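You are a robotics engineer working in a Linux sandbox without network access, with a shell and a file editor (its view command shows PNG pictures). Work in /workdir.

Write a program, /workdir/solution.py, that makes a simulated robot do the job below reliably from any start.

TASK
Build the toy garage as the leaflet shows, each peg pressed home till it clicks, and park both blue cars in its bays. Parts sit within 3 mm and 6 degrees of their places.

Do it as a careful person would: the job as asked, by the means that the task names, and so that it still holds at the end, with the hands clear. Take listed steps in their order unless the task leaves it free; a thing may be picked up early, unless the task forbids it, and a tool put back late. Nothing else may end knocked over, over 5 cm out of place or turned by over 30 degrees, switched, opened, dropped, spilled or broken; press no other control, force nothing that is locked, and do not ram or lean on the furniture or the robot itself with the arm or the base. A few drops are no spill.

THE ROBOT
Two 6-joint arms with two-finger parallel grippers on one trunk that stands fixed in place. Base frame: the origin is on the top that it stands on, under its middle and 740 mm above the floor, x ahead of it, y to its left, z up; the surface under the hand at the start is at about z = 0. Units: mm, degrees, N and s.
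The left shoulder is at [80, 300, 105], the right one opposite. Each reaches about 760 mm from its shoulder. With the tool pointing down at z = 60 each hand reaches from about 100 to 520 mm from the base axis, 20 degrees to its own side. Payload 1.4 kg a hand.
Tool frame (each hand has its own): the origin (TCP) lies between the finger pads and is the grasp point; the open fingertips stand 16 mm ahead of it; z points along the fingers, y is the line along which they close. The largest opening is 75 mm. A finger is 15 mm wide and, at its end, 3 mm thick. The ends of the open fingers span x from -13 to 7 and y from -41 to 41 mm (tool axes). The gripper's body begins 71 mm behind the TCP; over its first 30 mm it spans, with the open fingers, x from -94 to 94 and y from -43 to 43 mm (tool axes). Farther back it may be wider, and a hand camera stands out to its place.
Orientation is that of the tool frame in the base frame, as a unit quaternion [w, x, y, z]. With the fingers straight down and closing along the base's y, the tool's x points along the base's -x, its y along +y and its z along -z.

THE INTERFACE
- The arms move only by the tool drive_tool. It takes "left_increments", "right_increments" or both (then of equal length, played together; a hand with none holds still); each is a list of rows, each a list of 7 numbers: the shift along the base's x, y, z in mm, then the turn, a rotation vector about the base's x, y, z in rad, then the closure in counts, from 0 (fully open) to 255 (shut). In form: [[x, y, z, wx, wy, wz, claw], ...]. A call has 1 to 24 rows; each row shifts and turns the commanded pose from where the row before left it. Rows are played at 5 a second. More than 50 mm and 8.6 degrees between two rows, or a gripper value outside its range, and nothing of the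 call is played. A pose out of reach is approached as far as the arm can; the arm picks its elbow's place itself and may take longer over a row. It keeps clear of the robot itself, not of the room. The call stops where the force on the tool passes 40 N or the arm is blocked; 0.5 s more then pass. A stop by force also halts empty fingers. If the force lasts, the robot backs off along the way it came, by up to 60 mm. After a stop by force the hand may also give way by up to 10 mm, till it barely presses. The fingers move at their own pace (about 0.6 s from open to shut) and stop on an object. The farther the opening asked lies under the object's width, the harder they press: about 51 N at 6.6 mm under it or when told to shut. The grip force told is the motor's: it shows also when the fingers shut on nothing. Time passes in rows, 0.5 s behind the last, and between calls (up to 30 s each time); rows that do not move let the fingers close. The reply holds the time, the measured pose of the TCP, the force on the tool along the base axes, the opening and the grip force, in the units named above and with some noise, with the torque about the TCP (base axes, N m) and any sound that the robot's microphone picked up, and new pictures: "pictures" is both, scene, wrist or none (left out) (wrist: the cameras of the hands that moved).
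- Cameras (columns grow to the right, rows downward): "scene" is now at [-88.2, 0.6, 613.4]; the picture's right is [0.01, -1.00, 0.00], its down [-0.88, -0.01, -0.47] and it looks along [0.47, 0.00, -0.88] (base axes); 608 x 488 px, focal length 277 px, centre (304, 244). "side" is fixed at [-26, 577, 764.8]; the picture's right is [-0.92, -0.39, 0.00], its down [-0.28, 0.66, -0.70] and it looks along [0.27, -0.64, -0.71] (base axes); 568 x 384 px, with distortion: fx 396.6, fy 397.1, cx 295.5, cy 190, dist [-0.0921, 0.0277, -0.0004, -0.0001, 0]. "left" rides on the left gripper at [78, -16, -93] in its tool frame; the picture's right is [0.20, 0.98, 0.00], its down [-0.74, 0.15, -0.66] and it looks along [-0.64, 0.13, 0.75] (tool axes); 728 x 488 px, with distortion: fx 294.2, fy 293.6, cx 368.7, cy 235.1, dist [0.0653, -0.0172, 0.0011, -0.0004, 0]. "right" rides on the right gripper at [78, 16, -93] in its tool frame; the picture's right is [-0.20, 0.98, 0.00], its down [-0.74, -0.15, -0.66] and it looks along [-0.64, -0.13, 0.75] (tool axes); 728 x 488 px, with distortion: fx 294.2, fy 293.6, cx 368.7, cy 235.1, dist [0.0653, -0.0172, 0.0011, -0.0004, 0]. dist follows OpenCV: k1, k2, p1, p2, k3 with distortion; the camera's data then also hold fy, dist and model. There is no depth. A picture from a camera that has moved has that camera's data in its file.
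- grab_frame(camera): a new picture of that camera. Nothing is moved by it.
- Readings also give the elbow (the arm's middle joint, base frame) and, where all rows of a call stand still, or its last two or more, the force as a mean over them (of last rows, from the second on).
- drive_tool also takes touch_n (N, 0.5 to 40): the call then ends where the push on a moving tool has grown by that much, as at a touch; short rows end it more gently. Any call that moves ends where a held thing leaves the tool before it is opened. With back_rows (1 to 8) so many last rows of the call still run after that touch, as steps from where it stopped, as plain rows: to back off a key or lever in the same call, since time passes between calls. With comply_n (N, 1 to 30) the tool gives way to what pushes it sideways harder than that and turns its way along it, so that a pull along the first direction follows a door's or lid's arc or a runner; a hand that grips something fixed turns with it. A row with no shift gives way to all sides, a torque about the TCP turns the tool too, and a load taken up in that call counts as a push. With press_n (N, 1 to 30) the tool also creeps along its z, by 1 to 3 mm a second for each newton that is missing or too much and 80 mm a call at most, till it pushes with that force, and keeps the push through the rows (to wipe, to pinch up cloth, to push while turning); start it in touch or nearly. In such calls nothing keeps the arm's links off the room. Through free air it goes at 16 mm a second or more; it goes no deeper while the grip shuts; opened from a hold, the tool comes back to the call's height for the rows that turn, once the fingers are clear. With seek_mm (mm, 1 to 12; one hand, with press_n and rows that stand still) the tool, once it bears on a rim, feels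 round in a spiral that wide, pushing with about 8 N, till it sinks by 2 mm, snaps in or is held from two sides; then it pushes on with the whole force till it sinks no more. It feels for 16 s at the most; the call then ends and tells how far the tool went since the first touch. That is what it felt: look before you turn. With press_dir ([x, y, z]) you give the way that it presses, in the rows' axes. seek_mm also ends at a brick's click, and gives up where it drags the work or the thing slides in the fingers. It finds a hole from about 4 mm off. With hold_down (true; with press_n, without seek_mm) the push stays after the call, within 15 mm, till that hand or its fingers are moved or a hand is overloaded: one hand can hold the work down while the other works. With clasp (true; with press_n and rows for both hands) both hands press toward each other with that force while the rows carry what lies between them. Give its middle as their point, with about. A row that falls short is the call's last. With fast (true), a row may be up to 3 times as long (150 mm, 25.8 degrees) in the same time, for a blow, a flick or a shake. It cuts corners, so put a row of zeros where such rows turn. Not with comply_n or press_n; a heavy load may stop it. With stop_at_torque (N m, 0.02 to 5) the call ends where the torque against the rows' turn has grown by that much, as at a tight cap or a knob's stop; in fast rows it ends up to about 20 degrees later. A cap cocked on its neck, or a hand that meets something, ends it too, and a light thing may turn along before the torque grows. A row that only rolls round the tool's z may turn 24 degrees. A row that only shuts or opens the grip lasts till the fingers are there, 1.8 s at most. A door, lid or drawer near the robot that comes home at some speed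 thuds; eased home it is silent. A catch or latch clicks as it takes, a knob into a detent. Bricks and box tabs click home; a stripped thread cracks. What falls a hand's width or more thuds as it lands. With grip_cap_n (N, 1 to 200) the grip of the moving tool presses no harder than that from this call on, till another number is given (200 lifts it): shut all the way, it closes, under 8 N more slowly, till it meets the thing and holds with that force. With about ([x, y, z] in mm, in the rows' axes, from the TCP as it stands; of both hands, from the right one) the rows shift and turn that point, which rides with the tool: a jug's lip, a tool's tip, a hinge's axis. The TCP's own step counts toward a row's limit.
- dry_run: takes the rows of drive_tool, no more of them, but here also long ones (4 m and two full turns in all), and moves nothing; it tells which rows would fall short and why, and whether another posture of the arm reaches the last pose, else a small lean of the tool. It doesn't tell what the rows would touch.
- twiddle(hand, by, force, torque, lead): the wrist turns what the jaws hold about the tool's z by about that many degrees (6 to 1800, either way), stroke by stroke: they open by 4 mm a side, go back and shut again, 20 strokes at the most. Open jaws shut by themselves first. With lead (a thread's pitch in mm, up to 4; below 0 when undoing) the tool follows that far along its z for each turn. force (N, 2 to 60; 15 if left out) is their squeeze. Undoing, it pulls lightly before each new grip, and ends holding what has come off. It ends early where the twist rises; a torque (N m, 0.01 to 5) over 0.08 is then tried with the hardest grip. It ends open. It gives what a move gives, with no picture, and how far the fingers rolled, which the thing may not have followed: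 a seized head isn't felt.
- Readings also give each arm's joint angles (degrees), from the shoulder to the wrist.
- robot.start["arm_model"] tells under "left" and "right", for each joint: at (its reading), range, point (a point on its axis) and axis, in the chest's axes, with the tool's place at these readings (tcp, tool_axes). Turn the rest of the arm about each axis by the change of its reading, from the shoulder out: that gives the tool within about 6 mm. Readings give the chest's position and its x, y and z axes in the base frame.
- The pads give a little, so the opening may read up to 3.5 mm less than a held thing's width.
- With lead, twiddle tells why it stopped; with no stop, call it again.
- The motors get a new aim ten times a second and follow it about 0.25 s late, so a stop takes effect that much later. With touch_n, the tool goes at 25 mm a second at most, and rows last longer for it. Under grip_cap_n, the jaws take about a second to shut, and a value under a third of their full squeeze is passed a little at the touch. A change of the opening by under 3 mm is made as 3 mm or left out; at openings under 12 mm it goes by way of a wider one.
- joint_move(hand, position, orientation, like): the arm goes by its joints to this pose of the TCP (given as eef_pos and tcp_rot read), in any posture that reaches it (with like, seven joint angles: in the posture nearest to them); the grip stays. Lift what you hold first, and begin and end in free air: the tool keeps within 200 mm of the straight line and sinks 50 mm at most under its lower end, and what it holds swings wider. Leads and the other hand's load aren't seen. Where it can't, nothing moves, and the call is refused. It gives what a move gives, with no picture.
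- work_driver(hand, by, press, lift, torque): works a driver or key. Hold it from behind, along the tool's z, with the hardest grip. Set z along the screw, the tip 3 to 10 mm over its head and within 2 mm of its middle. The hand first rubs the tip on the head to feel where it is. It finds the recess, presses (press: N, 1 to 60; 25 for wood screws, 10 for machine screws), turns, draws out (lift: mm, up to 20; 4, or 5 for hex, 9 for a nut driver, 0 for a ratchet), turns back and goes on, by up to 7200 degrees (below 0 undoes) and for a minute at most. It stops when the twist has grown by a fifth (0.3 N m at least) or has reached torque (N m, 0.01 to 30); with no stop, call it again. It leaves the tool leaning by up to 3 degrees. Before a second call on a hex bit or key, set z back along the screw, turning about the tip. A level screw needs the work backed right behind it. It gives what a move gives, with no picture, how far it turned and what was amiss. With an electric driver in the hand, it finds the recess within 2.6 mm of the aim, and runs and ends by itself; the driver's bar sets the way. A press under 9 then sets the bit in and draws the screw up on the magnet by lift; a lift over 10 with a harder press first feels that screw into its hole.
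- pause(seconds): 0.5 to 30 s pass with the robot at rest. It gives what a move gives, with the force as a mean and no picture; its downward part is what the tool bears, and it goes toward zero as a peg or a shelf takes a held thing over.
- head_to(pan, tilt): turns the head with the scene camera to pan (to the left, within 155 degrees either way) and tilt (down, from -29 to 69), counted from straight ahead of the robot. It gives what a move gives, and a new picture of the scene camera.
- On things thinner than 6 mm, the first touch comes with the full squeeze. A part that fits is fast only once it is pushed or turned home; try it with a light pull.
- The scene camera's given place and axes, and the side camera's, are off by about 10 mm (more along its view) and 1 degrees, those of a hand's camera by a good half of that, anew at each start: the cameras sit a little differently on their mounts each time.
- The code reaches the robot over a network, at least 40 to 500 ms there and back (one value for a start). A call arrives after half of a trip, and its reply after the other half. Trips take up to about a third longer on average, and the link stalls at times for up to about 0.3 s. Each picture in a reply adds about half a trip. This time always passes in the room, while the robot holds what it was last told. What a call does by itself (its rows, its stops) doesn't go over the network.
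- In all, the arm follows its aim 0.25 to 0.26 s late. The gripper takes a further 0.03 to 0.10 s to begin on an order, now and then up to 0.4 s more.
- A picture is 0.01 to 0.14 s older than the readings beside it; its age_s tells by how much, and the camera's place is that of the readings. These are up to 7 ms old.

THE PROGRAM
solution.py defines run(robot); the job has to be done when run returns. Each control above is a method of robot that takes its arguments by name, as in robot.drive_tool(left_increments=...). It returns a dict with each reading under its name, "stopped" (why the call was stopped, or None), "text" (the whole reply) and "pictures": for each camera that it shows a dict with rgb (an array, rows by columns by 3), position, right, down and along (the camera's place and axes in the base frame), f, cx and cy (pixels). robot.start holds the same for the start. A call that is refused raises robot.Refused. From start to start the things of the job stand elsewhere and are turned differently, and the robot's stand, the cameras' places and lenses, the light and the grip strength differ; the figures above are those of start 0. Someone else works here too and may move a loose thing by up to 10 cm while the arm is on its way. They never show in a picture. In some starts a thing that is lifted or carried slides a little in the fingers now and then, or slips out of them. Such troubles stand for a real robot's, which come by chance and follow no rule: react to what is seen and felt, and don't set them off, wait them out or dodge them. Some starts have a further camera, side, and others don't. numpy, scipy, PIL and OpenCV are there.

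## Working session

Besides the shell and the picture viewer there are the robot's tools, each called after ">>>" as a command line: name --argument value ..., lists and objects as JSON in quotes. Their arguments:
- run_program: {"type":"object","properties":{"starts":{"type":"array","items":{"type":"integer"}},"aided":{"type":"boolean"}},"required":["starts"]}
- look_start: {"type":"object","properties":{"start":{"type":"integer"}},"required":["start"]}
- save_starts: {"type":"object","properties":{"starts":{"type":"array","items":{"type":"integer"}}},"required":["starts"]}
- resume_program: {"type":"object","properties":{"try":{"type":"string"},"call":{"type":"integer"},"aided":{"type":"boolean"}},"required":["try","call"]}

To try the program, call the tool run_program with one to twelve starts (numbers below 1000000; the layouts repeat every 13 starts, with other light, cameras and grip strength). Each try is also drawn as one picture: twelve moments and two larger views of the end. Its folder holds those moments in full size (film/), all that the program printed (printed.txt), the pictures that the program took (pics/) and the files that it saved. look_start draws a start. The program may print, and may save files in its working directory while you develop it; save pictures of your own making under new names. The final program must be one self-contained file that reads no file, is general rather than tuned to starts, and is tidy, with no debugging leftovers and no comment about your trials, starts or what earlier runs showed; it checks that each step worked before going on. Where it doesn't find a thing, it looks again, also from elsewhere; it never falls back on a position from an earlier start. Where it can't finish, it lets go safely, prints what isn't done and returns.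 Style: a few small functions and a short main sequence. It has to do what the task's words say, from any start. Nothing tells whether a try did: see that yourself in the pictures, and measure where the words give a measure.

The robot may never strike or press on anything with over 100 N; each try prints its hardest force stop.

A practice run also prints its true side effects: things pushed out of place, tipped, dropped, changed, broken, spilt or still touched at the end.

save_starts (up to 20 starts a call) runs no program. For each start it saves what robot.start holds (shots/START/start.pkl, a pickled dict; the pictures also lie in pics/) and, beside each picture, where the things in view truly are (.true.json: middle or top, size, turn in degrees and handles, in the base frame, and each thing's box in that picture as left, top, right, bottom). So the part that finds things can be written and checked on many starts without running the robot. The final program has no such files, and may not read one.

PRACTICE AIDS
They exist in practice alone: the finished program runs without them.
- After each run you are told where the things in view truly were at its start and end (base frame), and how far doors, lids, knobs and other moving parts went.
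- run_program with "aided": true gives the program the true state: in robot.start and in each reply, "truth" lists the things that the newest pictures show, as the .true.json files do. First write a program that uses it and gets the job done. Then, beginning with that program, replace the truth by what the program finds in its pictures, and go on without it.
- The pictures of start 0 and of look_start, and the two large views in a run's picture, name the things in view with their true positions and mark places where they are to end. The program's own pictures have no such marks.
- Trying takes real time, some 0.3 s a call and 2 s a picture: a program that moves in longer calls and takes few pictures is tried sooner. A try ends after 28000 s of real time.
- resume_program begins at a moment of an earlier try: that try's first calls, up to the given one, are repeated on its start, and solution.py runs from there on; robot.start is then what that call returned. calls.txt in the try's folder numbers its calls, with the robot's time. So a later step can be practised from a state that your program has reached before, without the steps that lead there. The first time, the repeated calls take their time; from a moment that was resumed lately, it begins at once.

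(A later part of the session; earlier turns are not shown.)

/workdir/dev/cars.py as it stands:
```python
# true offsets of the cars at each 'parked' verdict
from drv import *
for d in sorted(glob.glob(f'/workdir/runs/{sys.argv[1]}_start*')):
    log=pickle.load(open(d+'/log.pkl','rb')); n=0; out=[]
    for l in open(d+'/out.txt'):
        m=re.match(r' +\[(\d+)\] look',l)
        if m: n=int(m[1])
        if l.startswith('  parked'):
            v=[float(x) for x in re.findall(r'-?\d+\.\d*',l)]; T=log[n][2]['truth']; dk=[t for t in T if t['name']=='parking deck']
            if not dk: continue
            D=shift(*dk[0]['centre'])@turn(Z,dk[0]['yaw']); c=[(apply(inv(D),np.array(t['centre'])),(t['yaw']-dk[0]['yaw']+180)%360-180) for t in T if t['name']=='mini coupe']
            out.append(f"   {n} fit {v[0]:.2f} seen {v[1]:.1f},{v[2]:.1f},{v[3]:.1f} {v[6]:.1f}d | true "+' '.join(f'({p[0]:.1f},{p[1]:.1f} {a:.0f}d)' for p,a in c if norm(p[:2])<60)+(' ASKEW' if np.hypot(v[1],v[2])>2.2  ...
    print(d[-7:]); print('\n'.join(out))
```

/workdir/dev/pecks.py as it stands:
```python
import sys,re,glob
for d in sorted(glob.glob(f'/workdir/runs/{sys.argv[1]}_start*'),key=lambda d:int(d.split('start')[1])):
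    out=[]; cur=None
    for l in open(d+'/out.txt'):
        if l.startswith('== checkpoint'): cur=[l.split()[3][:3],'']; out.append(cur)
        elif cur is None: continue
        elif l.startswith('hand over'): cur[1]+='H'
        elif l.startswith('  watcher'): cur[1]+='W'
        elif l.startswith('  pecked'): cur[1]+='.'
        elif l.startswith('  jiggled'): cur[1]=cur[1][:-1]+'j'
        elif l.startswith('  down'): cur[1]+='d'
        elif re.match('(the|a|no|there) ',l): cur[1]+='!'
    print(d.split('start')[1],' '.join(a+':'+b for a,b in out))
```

```bash
cd /workdir; cat dev/mis.sh; bash dev/mis.sh 037; python dev/cars.py 037
```

```text
#!/bin/bash
for d in /workdir/runs/$1_start*; do echo "--- ${d##*start}"; grep -v "^ \|^==\|^pick\|^seat\|^hand over\|^The garage\|^cpu" $d/out.txt | uniq -c | cut -c1-170; done
python /workdir/dev/pecks.py $1
--- 100
      1 a railing goes down without a click
--- 102
--- 106
      1 the left arm was stopped: out of reach
      1 a railing goes down without a click
--- 90
--- 91
--- 92
      1 a pump is not where it was
      1 the left arm was stopped: stopped in row 20 (left hand): the held thing left the tool; the commanded pose is now the measured one
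--- 94
      1 a pump is not where it was
      1 a railing is not where it was
      2 a car is not where it was
--- 95
      1 a pillar is not where it was
      1 a lamp is not where it was
      1 the right hand has met something
--- 96
      1 a pump does not go home
--- 97
90 pum:HH.d pum:HH.d pil:jd pil:jd pil:.d pil:.d dec:W.d ram:jd sig:.d lam:jd lam:.d car:. car:. rai:jd rai:HH.d
91 pum:.d pum:Hjd pil:.d pil:.d pil:jd pil:.d dec:Wjd ram:.d sig:.d lam:.d lam:.d car:. car:. rai:jd rai:H.d
92 pum:! pum:HWjd pum:H! pum:HHW.d pil:jd pil:.d pil:HH.d pil:HHH.d dec:W.d ram:.d sig:HH.d lam:jd lam:.d car:. car:. rai:Hjd rai:Hjd
94 pum:! pum:HW.d pum:HHH.d pil:.d pil:HH.d pil:HHj.d pil:j.d dec:W.d ram:HH.d sig:HH.d lam:! lam:Wj.d lam:j.d car:. car:! car:! car:W. rai:Hj.d rai:H.d
95 pum:H.d pum:HH.d pil:! pil:W.d pil:H.d pil:.d pil:HH.d dec:Wj.d ram:.d sig:HH.d lam:! lam:W.d lam:H.d car:. car:. rai:H.d rai:! rai:HWjd
96 pum:H.d pum:jjWjjjjjj! pum:W.d pil:.d pil:jjW.d pil:j.d pil:.d dec:HWj.d ram:.d sig:HH.d lam:.d lam:jd car:HH. car:HH. rai:.d rai:.d
97 pum:.d pum:H.d pil:.d pil:.d pil:.d pil:HH.d dec:W.d ram:HH.d sig:.d lam:.d lam:.d car:. car:. rai:Hjd rai:H.d
100 pum:.d pum:Hjd pil:.d pil:.d pil:.d pil:jd dec:Wjd ram:jjd sig:jd lam:.d lam:.d car:. car:HH. rai:HH.djWjjd! rai:W.d rai:H.d
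102 pum:HH.d pum:HH.d pil:.d pil:.d pil:.d pil:HH.d dec:HHW.d ram:Hjjd sig:.d lam:.d lam:.d car:. car:. rai:HH.d rai:HH.d
106 pum:H.d pum:H.d pil:jd pil:jd pil:.d pil:HHH.d dec:Wj.d ram:HH.d sig:.d lam:jd lam:.d car:. car:. rai:HjdjW.d!! rai:Wj.d rai:H.d
tart100
   784 fit 0.82 seen 0.7,-0.2,-0.6 0.1d | true (1.2,33.7 0d)
   908 fit 0.81 seen 0.7,0.5,-0.5 -1.1d | true (1.2,33.7 0d) (1.0,-33.2 -1d)
   1317 fit 0.84 seen 0.3,0.6,0.5 -1.1d | true (0.8,33.9 0d) (0.7,-32.3 -1d)
   1321 fit 0.82 seen 0.2,0.2,0.3 0.4d | true (0.8,33.9 0d) (0.7,-32.3 -1d)
tart102
   1081 fit 0.86 seen -1.6,-0.1,-0.4 0.7d | true (-0.8,-33.5 1d)
   1137 fit 0.86 seen 0.6,-0.5,-0.6 -1.0d | true (0.8,33.5 -1d) (-0.8,-33.5 1d)
   1386 fit 0.87 seen -0.5,-0.2,-0.5 0.7d | true (0.8,33.5 -1d) (-0.8,-33.5 1d)
   1396 fit 0.81 seen 0.2,-0.3,-0.7 -0.9d | true (0.8,33.5 -1d) (-0.8,-33.5 1d)
tart106
   998 fit 0.87 seen 0.5,0.3,-0.4 -1.0d | true (1.2,34.5 -1d)
   1050 fit 0.93 seen -1.2,0.9,-0.3 0.6d | true (1.2,34.5 -1d) (-0.5,-32.4 1d)
   1429 fit 0.82 seen -0.1,0.4,0.4 0.8d | true (0.8,33.5 0d) (-0.9,-32.5 1d)
   1433 fit 0.81 seen 0.3,-0.0,0.1 -0.7d | true (0.8,33.5 0d) (-0.9,-32.5 1d)
start90
   923 fit 0.80 seen 0.7,-0.3,-0.5 0.3d | true (0.9,34.5 1d)
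   977 fit 0.83 seen -0.6,-0.0,0.0 0.3d | true (-0.4,-33.6 0d) (0.9,34.5 1d)
   1148 fit 0.73 seen -0.2,-0.1,0.1 -0.0d | true (-0.4,-33.6 0d) (0.4,33.6 0d)
   1152 fit 0.86 seen 0.9,0.1,-0.1 0.0d | true (-0.4,-33.6 0d) (0.4,33.6 0d)
start91
   763 fit 0.84 seen -0.3,0.6,-0.5 -0.1d | true (-0.0,-33.9 0d)
   815 fit 0.87 seen 0.5,0.5,-0.5 0.4d | true (-0.0,-33.9 0d) (-0.0,33.9 1d)
   965 fit 0.85 seen 0.4,0.4,-0.1 0.5d | true (-0.0,-33.9 0d) (-0.0,33.9 1d)
   969 fit 0.82 seen -0.1,-0.6,0.2 -0.2d | true (-0.0,-33.9 0d) (-0.0,33.9 1d)
start92
   1227 fit 0.86 seen 0.3,0.6,-0.7 -0.4d | true (0.7,34.5 0d)
   1281 fit 0.84 seen -0.1,-0.3,0.3 -0.0d | true (-0.7,-34.5 1d) (0.7,34.5 0d)
   1462 fit 0.79 seen -0.1,0.3,-0.2 -0.3d | true (0.2,-33.5 0d) (1.0,34.2 -1d)
   1466 fit 0.81 seen 1.1,0.2,0.2 -0.7d | true (0.2,-33.5 0d) (1.0,34.2 -1d)
start94
   1323 fit 0.81 seen -1.1,-0.1,-0.5 -0.5d | true (-0.2,33.2 -1d)
   1477 fit 0.85 seen 0.8,-0.1,-1.1 -0.7d | true (0.4,-34.2 -1d) (-0.2,33.2 -1d)
   1680 fit 0.83 seen -0.2,0.3,-0.3 -1.1d | true (0.7,-33.2 -1d) (-0.1,34.5 -1d)
   1684 fit 0.77 seen 0.3,-0.2,0.5 -0.8d | true (0.7,-33.2 -1d) (-0.1,34.5 -1d)
start95
   1188 fit 0.87 seen 0.4,-0.1,-0.4 0.2d | true (1.0,34.0 1d)
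   1236 fit 0.82 seen -1.4,-0.0,-0.5 -0.7d | true (1.0,34.0 1d) (-1.0,-34.0 0d)
   1459 fit 0.78 seen 0.6,0.2,0.8 -0.1d | true (1.0,34.0 0d) (-1.0,-34.0 0d)
   1467 fit 0.78 seen -0.6,-0.4,-0.3 -0.9d | true (1.0,34.0 0d) (-1.0,-34.0 0d)
start96
   1242 fit 0.87 seen 0.1,0.8,-0.4 -0.7d | true (0.4,34.1 0d)
   1374 fit 0.81 seen -0.1,0.3,-0.6 -0.3d | true (0.4,34.1 -1d) (-0.4,-34.1 0d)
   1480 fit 0.86 seen 0.2,-0.1,-0.1 -0.3d | true (0.4,35.1 -1d) (0.7,-33.1 0d)
   1484 fit 0.84 seen 0.5,0.4,0.0 -0.7d | true (0.4,35.1 -1d) (0.7,-33.1 0d)
start97
   966 fit 0.87 seen 0.2,0.6,0.3 1.4d | true (-0.1,35.1 2d)
   1018 fit 0.85 seen 0.0,-0.8,-0.8 -0.4d | true (-0.1,35.1 2d) (-1.0,-34.2 0d)
   1212 fit 0.80 seen 0.5,0.1,0.3 1.5d | true (0.0,34.1 2d) (-0.0,-34.1 0d)
   1220 fit 0.86 seen -0.2,-0.1,-0.5 -0.6d | true (0.0,34.1 2d) (-0.0,-34.1 0d)
```

```bash
cd /workdir; cat dev/seg.sh; grep -n "checkpoint" runs/037_start100/out.txt | tail -4; awk '/checkpoint.*railing/{n++} n>=1' runs/037_start100/out.txt | grep -v "look " | cut -c1-200 | head -130
```

```text
#!/bin/bash
# seg.sh RUN kind nth [maxlines] : compact log of the nth checkpoint of that kind
awk -v k="$2" -v n="$3" '/^== checkpoint/{on=0; if($4==k){c++; if(c==n) on=1}} on' /workdir/runs/$1/out.txt | grep -v "track\|  open\|  line\|  press [12]\|aimed\|  direct\|  via" | sed 's/ [a-z]*:[0-9.]*\/[0-9]\b//g; s/  */ /g; s/\[ /[/g; s/tray:[0-9./]*//g' | cut -c1-150 | head -${4:-60}
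441:== checkpoint 784 car cpu 113 clock 1017.2
516:== checkpoint 908 railing cpu 125 clock 1165.6
665:== checkpoint 1149 railing cpu 195 clock 1481.1
708:== checkpoint 1217 railing cpu 204 clock 1571.4
== checkpoint 908 railing cpu 125 clock 1165.6
pick railing [ 322.93 -430.4     8.97] right (np.int64(24), np.int64(37)) [ 0.   -0.02 -1.  ]
  open 54.9 37
      track railing [0.98 0.91 0.91 0.91 0.66] [-0.02  0.01  1.02  0.06  0.1   0.  ]
  line [-0.64 -0.98 -0.38  0.25 -0.3  -0.14] [ 0.1 -0.8  1.1]
      track railing [0.96 0.89 0.89 0.89 0.89] [-0.01  0.02  1.06  0.06  0.12 -0.  ]
  line [-0.6  -0.63 -0.62  0.18 -0.25 -0.12] [-0.2  0.1  0.9]
  at grasp [-0.6  -0.63 -0.62  0.18 -0.25 -0.12] [-0.2  0.1  0.9]
    shut 23.5 [-0.8  1.  -0.6]
    shut 22.8 [-0.1  0.5  0.2]
    shut 22.8 [-0.1  0.1  0.9]
  gap 22.8 24 [-0.1  0.1  0.9]
      track railing [0.89 0.87 0.87 0.87 0.87] [-0.38 -0.09  0.04  0.08 -1.47  0.83]
    [934] load right 0.89 slid [ 0.68 -0.08  0.96  0.08 -1.04  0.83] truth-mine [-0.11 -1.9   0.01] tilt 89/90
  direct right [inf inf]
  via 12.572153245634421 14.658260144802682
hand over 24 [ 25.97  -7.64 108.8   33.2   21.09  91.28]
      track railing [0.9  0.84 0.84 0.83 0.84] [-0.1   0.06 -0.12  0.41  0.69  0.9 ]
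    [938] load right 0.90 slid [ 0.59  0.06  0.84  0.42 -0.36  0.9 ] truth-mine [ 0.64  0.4  -0.28] tilt 130/131
  open 54.7 37
  line [-0.01 -1.58 -0.13 -0.12  0.34 -0.71] [-0.2  1.6 -0.7]
  line [ 1.34 -1.36  0.17  0.25  0.12 -0.49] [-0.6  1.3 -0.9]
  at grasp [ 1.02 -0.8   0.01  0.2   0.11 -0.02] [-0.4  0.3 -0.1]
    shut 23.7 [-1.3  1.   0.3]
    shut 22.8 [ 0.1  0.4 -0.7]
    shut 22.8 [-0.7  1.1  0.3]
  gap 22.8 24 [-0.7  1.1  0.3]
      track railing [0.94 0.88 0.88 0.69 0.88] [-0.96  0.2   0.67 -0.31  0.66  0.09]
    [968] load left 0.94 slid [-1.98  0.2   0.52 -0.31  0.61  0.09] truth-mine [ 0.63 -0.12  0.34] tilt 131/131
  direct left [inf inf]
  via 7.083079276085643 9.248717745789211
hand over 9 [-58.43 -19.6  132.16  -9.79  20.05 -51.05]
      track railing [0.92 0.85 0.85 0.85 0.85] [ 0.07  0.2   0.05 -0.42  0.14  0.06]
    [972] load left 0.92 slid [-1.9   0.2   0.58 -0.42  0.75  0.06] truth-mine [ 0.19 -0.19 -0.95] tilt 43/43
  open 39.6 22
  line [ 1.51 -0.17  0.56 -0.04 -0.12 -0.46] [ 0.2 -1.3  1.2]
  line [-0.18  0.35  0.29 -0.31  0.05 -0.09] [ 0.  -0.4  0.9]
  at grasp [-0.18  0.35  0.29 -0.31  0.05 -0.09] [ 0.  -0.4  0.9]
    shut 8.8 [ 0.5 -0.9  0.8]
    shut 8.8 [-0.2 -0.5  0. ]
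  gap 8.8 9 [-0.2 -0.5  0. ]
      track railing [0.9  0.82 0.76 0.82 0.83] [ 0.61  0.01 -1.    0.    0.14 -0.35]
    [998] load right 0.90 slid [ 0.55  0.01 -1.14  0.    0.04 -0.35] truth-mine [ 0.19  0.73 -0.64] tilt 43/44
  direct right [1.31  inf]
seat right [ 0.  0. -1.] [ -0.55   0.01  25.86 180.    -0.55  -0.07]
      track railing [0.91 0.83 0.84 0.86 0.79] [ 0.03 -0.01 -0.28 -0.07  0.25 -0.05]
    [1002] load right 0.91 slid [ 0.57 -0.01 -1.43 -0.07  0.3  -0.05] truth-mine [ 0.19 -0.6   0.43] tilt 1/2
  off [ 0.09  1.6  33.58] [ 0.29  1.89 -0.15]
      track railing [0.91 0.84 0.84 0.85 0.79] [ 0.03  0.02 -0.15 -0.01  0.05 -0.05]
    [1006] load right 0.91 slid [ 0.6   0.02 -1.58 -0.    0.35 -0.05] truth-mine [ 1.44 -0.56 -0.09] tilt 0/1
  off [-1.5  -1.15 14.09] [-0.16  0.85  0.2 ]
  aimed [-0. -0.  0.] [-0.28 -0.34 11.14] [-0.43  1.4  -0.09]
  pecked [-0.91 -0.02  2.86] [-0.6 -0.9  0.7]
  down [0.13 0.44 2.24] [2.1 0.4 2.3]
  press 10 [0.83 0.69 0.13] [ 0.8 -0.1  7.2]
  press 17 [ 1.47  0.62 -5.54] [-0.7 -1.3 10.6]
  press 22 [ 1.86  0.58 -6.35] [-1.3 -0.8 16. ]
  press 27 [ 2.63  1.32 -9.39] [-2.4 -1.8 17.2]
  press 31 [  2.84   1.52 -11.38] [-0.1 -0.7 22.5]
  press 35 [  2.91   1.75 -12.77] [-1.5 -0.4 25.3]
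  press 39 [  1.52   0.71 -15.77] [-0.4 -1.3 27.2]
      track railing [0.26 0.81 0.84 0.82 0.73] [  0.44   0.27 -11.15   0.99   3.16   0.32]
    [1030] load right 0.91 slid [  0.95   0.3  -12.76   0.99   3.51   0.32] truth-mine [ 0.07  0.24 -0.94] tilt 1/4
  off [-1.31 -0.01  9.97] [-1.68  3.28 -1.49]
      track railing [0.91 0.84 0.82 0.85 0.82] [ 0.01  0.09  0.02  0.84 -0.05  0.28]
    [1034] load right 0.91 slid [  0.97   0.28 -12.74   0.83   3.46   0.3 ] truth-mine [-0.2   0.22 -0.09] tilt 1/4
  off [-2.61 -0.1  15.52] [-1.59  3.19 -1.52]
  aimed [ 0.85  0.02 -1.41] [-0.56 -0.33 10.72] [-0.13  0.67 -0.01]
  pecked [-0.63  0.54  5.76] [-0.4 -0.9  4. ]
  jiggled [-0.02  0.9   5.05] [-2.3 -2.2  2.8]
      track railing [0.9  0.84 0.84 0.83 0.84] [-0.27  0.19 -0.58 -0.01 -0.36 -0.33]
    [1042] load right 0.90 slid [  0.78   0.19 -13.31   0.     3.09  -0.33] truth-mine [-0.06 -0.57 -0.89] tilt 2/1
  off [-0.88  0.59  6.3 ] [0.48 1.26 0.5 ]
  watcher 476 [-101.69  214.79  113.55] 1.0 0.48
      track railing [0.9  0.87 0.86 0.84 0.83] [ 0.08  0.28 -0.33  0.05 -0.01 -0.36]
    [1058] load right 0.90 slid [  0.86   0.28 -13.64   0.06   3.08  -0.36] truth-mine [ 0.38 -0.26 -0.84] tilt 2/1
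      track railing [0.93 0.86 0.86 0.86 0.86] [-1.38 -3.67  0.68  0.06  0.41  0.43]
      cross 0.93 [ 0.4  -1.53 -1.59] [ 0.06 -0.11 -0.69]
    [1058] load right 0.93 slid [  0.86   0.28 -13.64   0.06   3.08  -0.36] truth-mine [ 0.41 -0.38 -0.15] tilt 2/1
  off [-0.44  0.87 17.57] [0.46 1.15 0.44]
      track railing [0.91 0.85 0.86 0.84 0.84] [ 0.03  0.32 -0.17  0.1  -0.05 -0.37]
    [1062] load right 0.91 slid [  0.9    0.33 -13.81   0.11   3.04  -0.36] truth-mine [-0.43  0.06 -0.36] tilt 2/1
      track railing [0.95 0.88 0.88 0.88 0.88] [-1.6  -3.55  1.56  0.06  0.59  0.42]
      cross 0.95 [ 0.5  -1.45 -1.68] [ 0.17 -0.09 -0.81]
    [1062] load right 0.95 slid [  0.9    0.33 -13.81   0.11   3.04  -0.36] truth-mine [-0.29 -0.07  0.46] tilt 2/1
  off [ 0.7   1.04 16.55] [0.52 0.92 0.42]
  aimed [-0.  0.  0.] [-0.66 -0.14 11.98] [-0.24  1.75 -0.42]
  pecked [-0.02  0.47  5.62] [-2.4 -1.6  2. ]
  jiggled [-0.29  1.    5.17] [-2.5 -0.3  1.6]
      track railing [0.9  0.83 0.84 0.84 0.84] [ 0.    0.32  0.02  0.09  0.04 -0.35]
    [1074] load right 0.90 slid [  0.89   0.33 -13.79   0.1    3.08  -0.34] truth-mine [-1.02 -0.72 -0.56] tilt 4/3
      track railing [0.91 0.84 0.84 0.84 0.85] [-1.34 -3.97  1.07  0.1   0.45  0.49]
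      cross 0.91 [ 0.59 -1.6  -1.55] [ 0.14 -0.12 -0.63]
    [1074] load right 0.91 slid [  0.89   0.33 -13.79   0.1    3.08  -0.34] truth-mine [-0.91 -0.87  0.07] tilt 4/3
  off [-0.16  0.86  5.95] [-0.72  3.07 -0.99]
      track railing [0.9  0.83 0.85 0.83 0.84] [-0.01  0.29  0.08  0.11 -0.03 -0.39]
    [1080] load right 0.90 slid [  0.89   0.31 -13.71   0.12   3.05  -0.38] truth-mine [-0.78 -0.11 -0.91] tilt 4/3
      track railing [0.9  0.83 0.83 0.83 0.83] [-1.65 -3.28  1.95 -0.04  0.64  0.37]
      cross 0.9 [ 0.39 -1.23 -1.32] [ 0.1 -0.1 -0.6]
    [1080] load right 0.90 slid [  0.89   0.31 -13.71   0.12   3.05  -0.38] truth-mine [-0.71 -0.23 -0.31] tilt 4/3
  off [ 0.32  1.86 14.21] [-0.61  2.78 -0.96]
  aimed [ 0.63 -0.32 -0.89] [-0.34  0.03 10.24] [ 0.28  0.8  -0.35]
  pecked [-0.26  1.06  4.39] [-1.5 -1.8  1.1]
  jiggled [-0.07  1.04  4.2 ] [-1.3 -0.3  1.8]
      track railing [0.93 0.85 0.84 0.85 0.86] [ 0.01  0.31 -0.07  0.09  0.02 -0.36]
    [1092] load right 0.93 slid [  0.89   0.33 -13.79   0.1    3.06  -0.36] truth-mine [-0.19 -0.19 -0.6 ] tilt 3/2
      track railing [0.92 0.85 0.85 0.85 0.86] [-1.72 -3.38  2.44  0.14  0.67  0.47]
      cross 0.92 [ 0.49 -1.16 -1.41] [ 0.19 -0.08 -0.67]
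    [1092] load right 0.92 slid [  0.89   0.33 -13.79   0.1    3.06  -0.36] truth-mine [-0.02 -0.31  0.08] tilt 3/2
  off [-0.83  1.09  4.83] [ 0.02  1.98 -0.68]
  down [0.16 0.85 3.72] [1.7 0.2 1.8]
  press 10 [-0.22  0.71  2.24] [ 0.  -0.5  8.7]
  press 17 [0.03 0.54 1.55] [ 0.4 -0.3 16.9]
  press 22 [0.04 0.54 1.05] [-0.1 -0.5 21.3]
  press 27 [-0.72  0.02 -1.4 ] [ 0.2 -0.1 25.4]
  press 31 [-1.5  -0.37 -3.44] [-0.1  0.  29.2]
  press 35 [-1.36 -0.42 -4.03] [ 0.1 -0.4 32.4]
      track railing [0.91 0.83 0.83 0.84 0.85] [ 0.    0.31  0.02  0.18 -0.01 -0.39]
    [1107] load right 0.91 slid [  0.9    0.35 -13.77   0.2    3.06  -0.39] truth-mine [-0.04 -0.72 -0.59] tilt 1/1
      track railing [0.91 0.84 0.84 0.84 0.84] [-1.5  -4.69  1.23 -0.04  0.57  0.57]
      cross 0.91 [ 0.84 -1.64 -1.67] [ 0.3  -0.09 -0.72]
    [1107] load right 0.91 slid [  0.9    0.35 -13.77   0.2    3.06  -0.39] truth-mine [ 0.23 -0.88  0.12] tilt 1/1
  off [-0.94  0.33  8.77] [ 0.6   0.15 -0.14]
a railing goes down without a click
  search [ 420.   -255.14   15.  ] 1 {'railing': 1} 0
  search [ 399.08 -255.47   21.34] 1 {'railing': 1} 2
== checkpoint 1149 railing cpu 195 clock 1481.1
pick railing [ 398.87 -256.29   14.38] right (np.int64(9), np.int64(22)) [ 0.01 -0.04 -1.  ]
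  open 39.9 22
      track railing [0.91 0.84 0.84 0.77 0.69] [ 0.05  0.08 -0.36  0.03 -0.07 -0.  ]
```

```bash
cd /workdir; awk '/checkpoint.*railing/{n++} n>=1' runs/037_start106/out.txt | grep -v "look \|track\|  line\|shut" | cut -c1-160 | head -90; echo; grep -h -A14 "^seat" runs/03[57]_start*/out.txt | grep -c . ; for d in runs/03[57]_start*; do awk -v d=$d '/^== checkpoint/{on=($4=="railing")} on&&/^seat/{s=$0} on&&/  press/{p=$0} on&&/snap/{print d, s, "|", p}' $d/out.txt | sed 's/  */ /g' | cut -c6-170; done
```

```text
== checkpoint 1050 railing cpu 135 clock 1660.6
pick railing [194.42  38.83   3.82] right (np.int64(24), np.int64(37)) [ 0.   -0.01 -1.  ]
  open 54.3 37
  at grasp [-0.18 -0.51 -0.05  0.04  0.12 -0.21] [ 0.2 -2.2  1.1]
  gap 22.9 24 [ 0.4  0.1 -0.9]
    [1082] load right 0.92 slid [-0.07 -0.04  0.52  0.19 -0.08 -0.22] truth-mine [-1.06  0.28  0.04] tilt 90/90
  direct right [inf inf]
  via 10.572157484440055 20.003089004906705
hand over 9 [ 56.1   -7.45 108.48  62.92 -11.14 -92.05]
    [1086] load right 0.94 slid [-0.2  -0.13  0.69  0.18 -0.18 -0.46] truth-mine [1.43 1.58 0.38] tilt 75/76
  open 21.7 22
  at grasp [ 1.33  0.34  0.06 -0.01 -0.39 -0.21] [-0.1 -0.2 -0.4]
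  gap 8.8 9 [ 1.1 -0.6 -0.1]
    [1120] load left 0.89 slid [-1.35 -0.06  1.23 -0.17  0.66  0.12] truth-mine [1.54 2.52 0.72] tilt 76/76
  direct left [8.72 7.26]
  via 15.886263097723127 17.201064779222964
seat left [ 0.04  0.27 -0.96] [ -3.96   0.06  23.52  -0.14 164.34  -0.26]
    [1126] load left 0.81 slid [-1.17 -0.21  1.    0.06  0.53  0.52] truth-mine [ 0.96 -1.26 -1.36] tilt 4/4
  off [ 5.33 -8.99 33.4 ] [-2.56 -3.29 -0.68]
    [1130] load left 0.85 slid [-1.16 -0.23  0.95  0.15  0.62  0.56] truth-mine [ 0.6  -1.55 -1.08] tilt 2/1
  off [-5.13  2.26 15.08] [ 0.71 -0.18 -0.61]
  aimed [-0.  0. -0.] [ 0.24  0.26 10.63] [ 0.36 -0.45 -1.64]
  pecked [ 0.01 -0.11  6.72] [-3.9  0.1  1.4]
  jiggled [ 0.84 -0.26  2.46] [-2.6  0.6 -0.2]
  down [ 0.74 -0.29  3.76] [ 3.5 -1.3  2.5]
  press 10 [ 0.81 -0.56  0.82] [-1.8  0.2  8.1]
  press 17 [ 0.45 -0.73 -7.87] [-0.2 -0.7 11.1]
  press 22 [ 0.39 -0.63 -8.95] [-0.9  0.6 16.1]
  press 27 [ 0.09 -0.94 -9.91] [-0.2  1.1 21.5]
  press 31 [ -0.86  -0.85 -11.65] [ 0.7 -0.5 24.6]
  press 35 [ -1.36  -0.92 -16.24] [ 0.3  0.  27.2]
  press 39 [ -1.36  -1.1  -17.02] [ 0.1 -0.3 30.5]
    [1156] load left 0.82 slid [-4.3  -0.11 -6.65  0.48  1.91  0.63] truth-mine [-0.06 -0.01 -0.63] tilt 0/1
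  off [ 2.03 -0.48  9.63] [-0.85  0.22 -0.33]
    [1160] load left 0.82 slid [-4.31 -0.1  -6.63  0.38  1.88  0.6 ] truth-mine [ 0.76  0.12 -0.17] tilt 0/1
  off [ 3.18 -2.25 14.36] [-0.92 -0.04 -0.29]
  aimed [ 0.04  1.6  -1.19] [ 0.32  0.68 10.05] [ 0.24  1.18 -1.43]
  pecked [0.2  0.63 8.01] [-1.9  0.2  3.1]
  jiggled [0.5  0.7  7.93] [-2.1  0.2  4.4]
    [1174] load left 0.83 slid [-4.34 -0.09 -6.62  0.2   1.89  0.53] truth-mine [-0.29 -0.46 -1.18] tilt 2/2
  off [ 0.24  0.88 10.37] [ 0.32  1.65 -1.4 ]
  watcher 190 [-188.39  -86.26  250.26] 1.0 0.54
    [1188] load left 0.81 slid [-4.35 -0.09 -6.58 -0.09  1.9   0.46] truth-mine [-0.3  -0.61 -0.74] tilt 1/0
      cross 0.87 [-1.23 -0.34 -0.16] [-0.37  0.07 -0.48]
    [1188] load left 0.87 slid [-4.35 -0.09 -6.58 -0.09  1.9   0.46] truth-mine [-0.27 -0.23 -0.25] tilt 1/0
  off [-0.72  0.88 16.44] [ 0.16  0.4  -1.32]
    [1192] load left 0.81 slid [-4.35 -0.08 -6.57 -0.09  1.9   0.43] truth-mine [ 0.69  0.38 -0.32] tilt 1/0
      cross 0.89 [-0.85 -0.58 -0.33] [-0.33 -0.28 -0.27]
    [1192] load left 0.89 slid [-4.35 -0.08 -6.57 -0.09  1.9   0.43] truth-mine [ 0.37  0.67 -0.05] tilt 1/0
  off [-0.46  2.26 16.05] [ 0.23  0.28 -1.28]
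  aimed [ 0. -0.  0.] [ 0.16 -0.38  9.84] [-0.24  0.85 -0.27]
  pecked [-0.41 -0.72  1.69] [-2.6  0.   0.5]
  down [-0.19 -0.25  2.24] [ 2.3 -0.8  1.7]
  press 10 [-0.49 -0.45 -0.41] [0.6 0.7 7.1]
  press 17 [-0.72 -0.76 -1.7 ] [ 0.7  0.8 15.1]
  press 22 [-0.77 -1.08 -2.89] [ 1.5 -0.1 20.4]
  press 27 [-1.93 -1.08 -5.22] [ 0.2  0.3 22.4]
  press 31 [-1.91 -1.31 -6.79] [ 1.5  0.4 26.9]
    [1210] left  {'left hand out of reach, approached as far as the arm can': 'row 1 (row 1: the arm would meet the other arm; short by 9.0 mm and 2.0 degrees)'
the left arm was stopped: out of reach
    [1218] load left 0.83 slid [-4.35 -0.15 -6.61 -0.01  2.    0.49] truth-mine [ 0.26 -0.76 -0.95] tilt 0/0
      cross 0.91 [-1.92 -0.63  0.75] [-0.43  0.01 -0.39]
    [1218] load left 0.91 slid [-4.35 -0.15 -6.61 -0.01  2.    0.49] truth-mine [ 0.2  -0.33 -0.56] tilt 0/0
  off [ 0.59 -0.17  9.56] [-0.47 -0.03  0.05]
a railing goes down without a click
  search [220.    52.31  15.  ] 1 {'railing': 1} 0
  search [209.    63.41  14.43] 1 {'railing': 1} 2
== checkpoint 1258 railing cpu 197 clock 2007.0
pick railing [209.47  62.81  10.87] left (np.int64(9), np.int64(22)) [-0.04  0.06 -1.  ]
  open 39.4 22
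  at grasp [-0.15  0.07  0.18 -0.05 -0.21 -0.01] [ 0.9 -0.9  1.7]
  gap 8.5 9 [ 0.8 -1.   0.1]
    [1282] load left 0.84 slid [-0.21  0.05 -1.87  0.49  1.33 -0.07] truth-mine [ 0.26  1.34 -0.15] tilt 4/4
  direct left [4.52 6.71]
seat left [ 0.01 -0.02 -1.  ] [ -0.16  -0.03  25.12   0.11 178.67   0.77]
  watcher 177 [-177.38 -232.33  103.22] 1.0 0.48
    [1294] load left 0.90 slid [-0.03 -0.06 -1.97 -0.07  1.96  0.15] truth-mine [ 0.04  0.67 -0.4 ] tilt 3/3
      cross 0.94 [ 1.91  2.15 -0.56] [0.2  0.21 0.27]
    [1294] load left 0.94 slid [-0.03 -0.06 -1.97 -0.07  1.96  0.15] truth-mine [ 0.28  0.5  -0.68] tilt 3/3
  off [ 1.46 -4.69 38.7 ] [ 1.02 -3.21  0.07]
    [1300] load left 0.88 slid [ 0.07  0.   -2.17  0.05  1.88  0.07] truth-mine [-0.07  0.09 -0.02] tilt 1/1
      cross 0.91 [ 2.12  2.17 -0.78] [0.3  0.18 0.29]
    [1300] load left 0.91 slid [ 0.07  0.   -2.17  0.05  1.88  0.07] truth-mine [ 0.15 -0.19 -0.3 ] tilt 1/1
  off [-1.65 -1.23 12.3 ] [-0.49  0.41 -0.29]
  aimed [-0.  0. -0.] [-0.28 -0.33 11.6 ] [-0.14  0.43 -1.4 ]
  pecked [-0.61  0.37  6.57] [-0.3 -0.4  2. ]
  jiggled [-0.8   0.38  6.3 ] [-3.2 -0.2  1.1]
    [1310] load left 0.86 slid [ 0.16 -0.05 -2.48 -0.07  1.72  0.  ] truth-mine [ 0.44  0.02 -0.66] tilt 1/1
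      cross 0.92 [ 1.29  1.09 -0.91] [ 0.17 -0.15 -0.18]
    [1310] load left 0.92 slid [ 0.16 -0.05 -2.48 -0.07  1.72  0.  ] truth-mine [ 0.32 -0.17 -0.47] tilt 1/1

4883
035_start78 seat right [-0. -0. -1.] [ -0.83 -0.23 27.87 0.3 -179.73 -0.12] | press 17 [0.19 0.15 1.01] [ 0.1 1.1 15.1]
035_start78 seat left [-0.18 -0.18 -0.97] [ -2.61 0.24 27.62 0.07 165.31 0.03] | press 17 [1.16 0.61 0.95] [ 0.1 -0.1 18. ]
035_start81 seat left [ 0.24 -0.07 -0.97] [ -3.85 -0.01 26.33 -0.25 165.26 -0.05] | press 27 [-3.74 -0.91 -4.09] [ 0.5 -0.2 21.2]
035_start81 seat left [ 0.02 0. -1. ] [ 0.08 0.09 28.19 0.01 179.14 0.46] | press 22 [-0.06 0.41 0.39] [-0.2 -0.1 21.2]
035_start82 seat left [ 0.01 -0.24 -0.97] [ -4.39 0.02 28.12 -0.4 166.2 0.34] | press 17 [-1.07 0.11 -1.57] [ 0.6 0.4 12.8]
035_start82 seat left [ 0. -0.01 -1. ] [ -0.58 -0. 25.44 -0.12 179.35 0.42] | press 31 [-1.05 -2.7 -8.97] [ 0.9 1. 21.4]
035_start83 seat left [-0.02 -0. -1. ] [ 0.29 -0.07 25.09 -179.97 -0.36 -2.12] | press 17 [0.91 1.06 1.03] [ 0.9 0. 19.3]
035_start83 seat left [ 0.26 0.01 -0.96] [ 2.18 -0.06 25.92 -178.33 -0.25 24.03] | press 17 [-0.28 -0.04 -0.6 ] [-1.3 0.5 15.9]
035_start84 seat left [-0.01 0.03 -1. ] [ -0.65 0.31 24.28 179.52 0.26 -2.24] | press 17 [-0.47 0.19 -0.88] [-0.6 0. 14.2]
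035_start84 seat left [ 0.02 0.26 -0.97] [ -2.49 -0.3 26.11 -0.18 165.04 0.05] | press 22 [-1.17 -0.47 -1.74] [ 1.5 0.8 18.1]
035_start85 seat left [ 0.25 0.02 -0.97] [ 3.32 0.17 28.17 178.32 0.67 -22.26] | press 22 [-1.25 0.67 -6.97] [ 0.4 0.9 16.3]
035_start85 seat left [-0.02 0. -1. ] [ -1.62 0.01 28.85 -0.17 -178.87 -0.11] | press 22 [ 0.67 -0.38 -0.82] [-1.5 -0.4 19.5]
035_start86 seat left [ 0.25 -0.08 -0.97] [ -4.65 0.07 27.48 -0.72 164.95 -0.18] | press 22 [-2.64 -0.34 -2.86] [ 0.3 -0.6 18.9]
035_start86 seat left [ 0.25 -0.09 -0.97] [ 4.38 -0.05 24.82 -178.08 -0.41 23.75] | press 17 [-1.88 -0.38 -1.2 ] [ 0.1 -0.3 14.9]
035_start87 seat right [ 0.02 0.01 -1. ] [ 0.61 -0.05 25.97 179.78 -0.14 -2.21] | press 17 [ 0.92 0.57 -1.96] [ 0.2 0.8 14.8]
035_start87 seat left [ 0.21 0.06 -0.97] [ -4.35 -0.08 26.27 -0.6 167.14 0.58] | press 27 [-1.18 2.38 -6.77] [ 0.9 -0.8 23.1]
035_start88 seat left [-0.01 -0.01 -1. ] [ -0.58 0.09 28.83 0.1 -179.36 -0.59] | press 22 [-1.78 2.69 -4.62] [-0.4 -0.3 18.6]
035_start88 seat left [ 0.01 0.01 -1. ] [ 0.06 -0.05 27.54 0.57 -179.2 -0.5 ] | press 17 [ 0.26 -0.57 1.61] [ 0. -0.1 16.7]
035_start89 seat right [-0. 0.01 -1. ] [ -1.52 -0.04 26.03 179.83 -0.09 -0.75] | press 22 [-0.72 1.7 -1.94] [-0.3 -0.4 19.4]
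035_start89 seat right [ 0. -0.01 -1. ] [ 0.02 0.14 27.09 -0.41 -179.39 0.16] | press 22 [-0.21 1.71 -1.75] [ 0.1 -0.3 18.8]
037_start100 seat right [-0.01 -0. -1. ] [ 0.46 0.05 26.35 -179.96 0.81 -0.76] | press 27 [ 2.21 -0.01 -6.28] [-1.1 0.8 20.8]
037_start100 seat left [ 0.23 0.06 -0.97] [ -3.36 -0.06 26.1 -0.4 165.95 0.54] | press 27 [-1.85 3.06 -8.82] [ 0.7 -0.8 21.4]
037_start102 seat right [-0. -0.03 -1. ] [ -1.29 -0.05 26.23 -0.57 -178.49 0.35] | press 22 [-0.1 2.32 -3.65] [ 0.2 0.3 18.1]
037_start102 seat right [-0. -0.01 -1. ] [ 0.16 0.01 25.47 179.96 -0.27 0.58] | press 17 [-0.19 1.8 0.1 ] [ 0. -0.4 16.3]
037_start106 seat left [ 0.01 -0.02 -1. ] [ -0.16 -0.03 25.12 0.11 178.67 0.77] | press 22 [-0.52 -0.37 -3.29] [ 0.5 0.5 20.1]
037_start106 seat left [-0. -0.01 -1. ] [ -0.86 0.23 28.33 0.22 -179.47 -0.26] | press 17 [ 0.2 0.59 -1. ] [ 0.8 -0.3 13.6]
037_start90 seat right [ 0.01 0.01 -1. ] [ 0.99 0.34 26.51 179.56 -0.37 -1.22] | press 22 [ 0.89 0.41 -1.12] [ 0.4 -0.7 18.4]
037_start90 seat right [ 0.23 0.14 -0.96] [ -3.38 -0.1 27.07 0.22 164.5 0.34] | press 27 [ -3.91 -2.82 -10.68] [ 1.5 1. 21.4]
037_start91 seat right [ 0. 0.01 -1. ] [ 0.17 -0. 27.13 0.19 179.63 0.32] | press 17 [-0.06 0.17 -0.15] [ 1. -0.2 14.3]
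037_start91 seat left [-0.2 -0.21 -0.96] [ -6.13 -0.19 34. 0.22 163.36 0.84] | press 17 [2.06 1.31 0.54] [ 0.5 -0.1 16.3]
037_start92 seat left [ 0.24 0.08 -0.97] [ -3.16 -0.17 25.61 -0.4 165.46 -0.11] | press 22 [-2.52 0.4 -5.46] [ 0.6 0.2 17.2]
037_start92 seat left [ 0.01 -0. -1. ] [ -0.22 0.05 26.41 -179.69 -0.14 0.5 ] | press 27 [ 1.3 0.25 -5.64] [ 0.1 0.8 22.8]
037_start94 seat left [ 0.23 -0.06 -0.97] [ -3.73 -0.18 26. -0.55 166.25 0.39] | press 22 [-1.14 -0.91 -1.71] [-0.7 0.5 17.8]
037_start94 seat left [ 0.02 -0. -1. ] [ 1.18 -0.17 25.97 0.23 178.62 0.39] | press 17 [0.17 0.15 1.34] [ 0.4 0.1 16.5]
037_start95 seat left [ 0. -0.24 -0.97] [ -4.3 0.14 28.33 0.05 166.08 -0.27] | press 22 [-0.93 -0.64 -1.89] [ 0.2 -0.2 21. ]
037_start95 seat left [ 0. -0.01 -1. ] [ 0.85 -0. 25.11 0.29 179.27 0.2 ] | press 17 [ 0.22 -1.2 1.16] [ 0.9 -0.8 17.4]
037_start96 seat left [ 0.25 0.03 -0.97] [ 3.77 0.37 27.5 177.98 1.05 -22.9 ] | press 22 [-0.64 1.16 -3.24] [-1. -0.9 17.1]
037_start96 seat left [ 0.27 0.01 -0.96] [ 6.34 -0.05 20.4 -178.09 -0.21 24.82] | press 22 [-2.82 -0.11 -1.59] [ 1. 0. 19.7]
037_start97 seat left [-0. 0.01 -1. ] [ -0.05 0.06 24.97 179.68 -0.31 -0.73] | press 22 [-0.87 0.78 -1.4 ] [-0.3 0. 21.4]
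037_start97 seat left [ 0.03 0.27 -0.96] [ -3.94 0.02 27.14 -0.51 164.34 -0.23] | press 10 [ 0.04 -1.1 1.65] [0.2 0.5 9.9]
```

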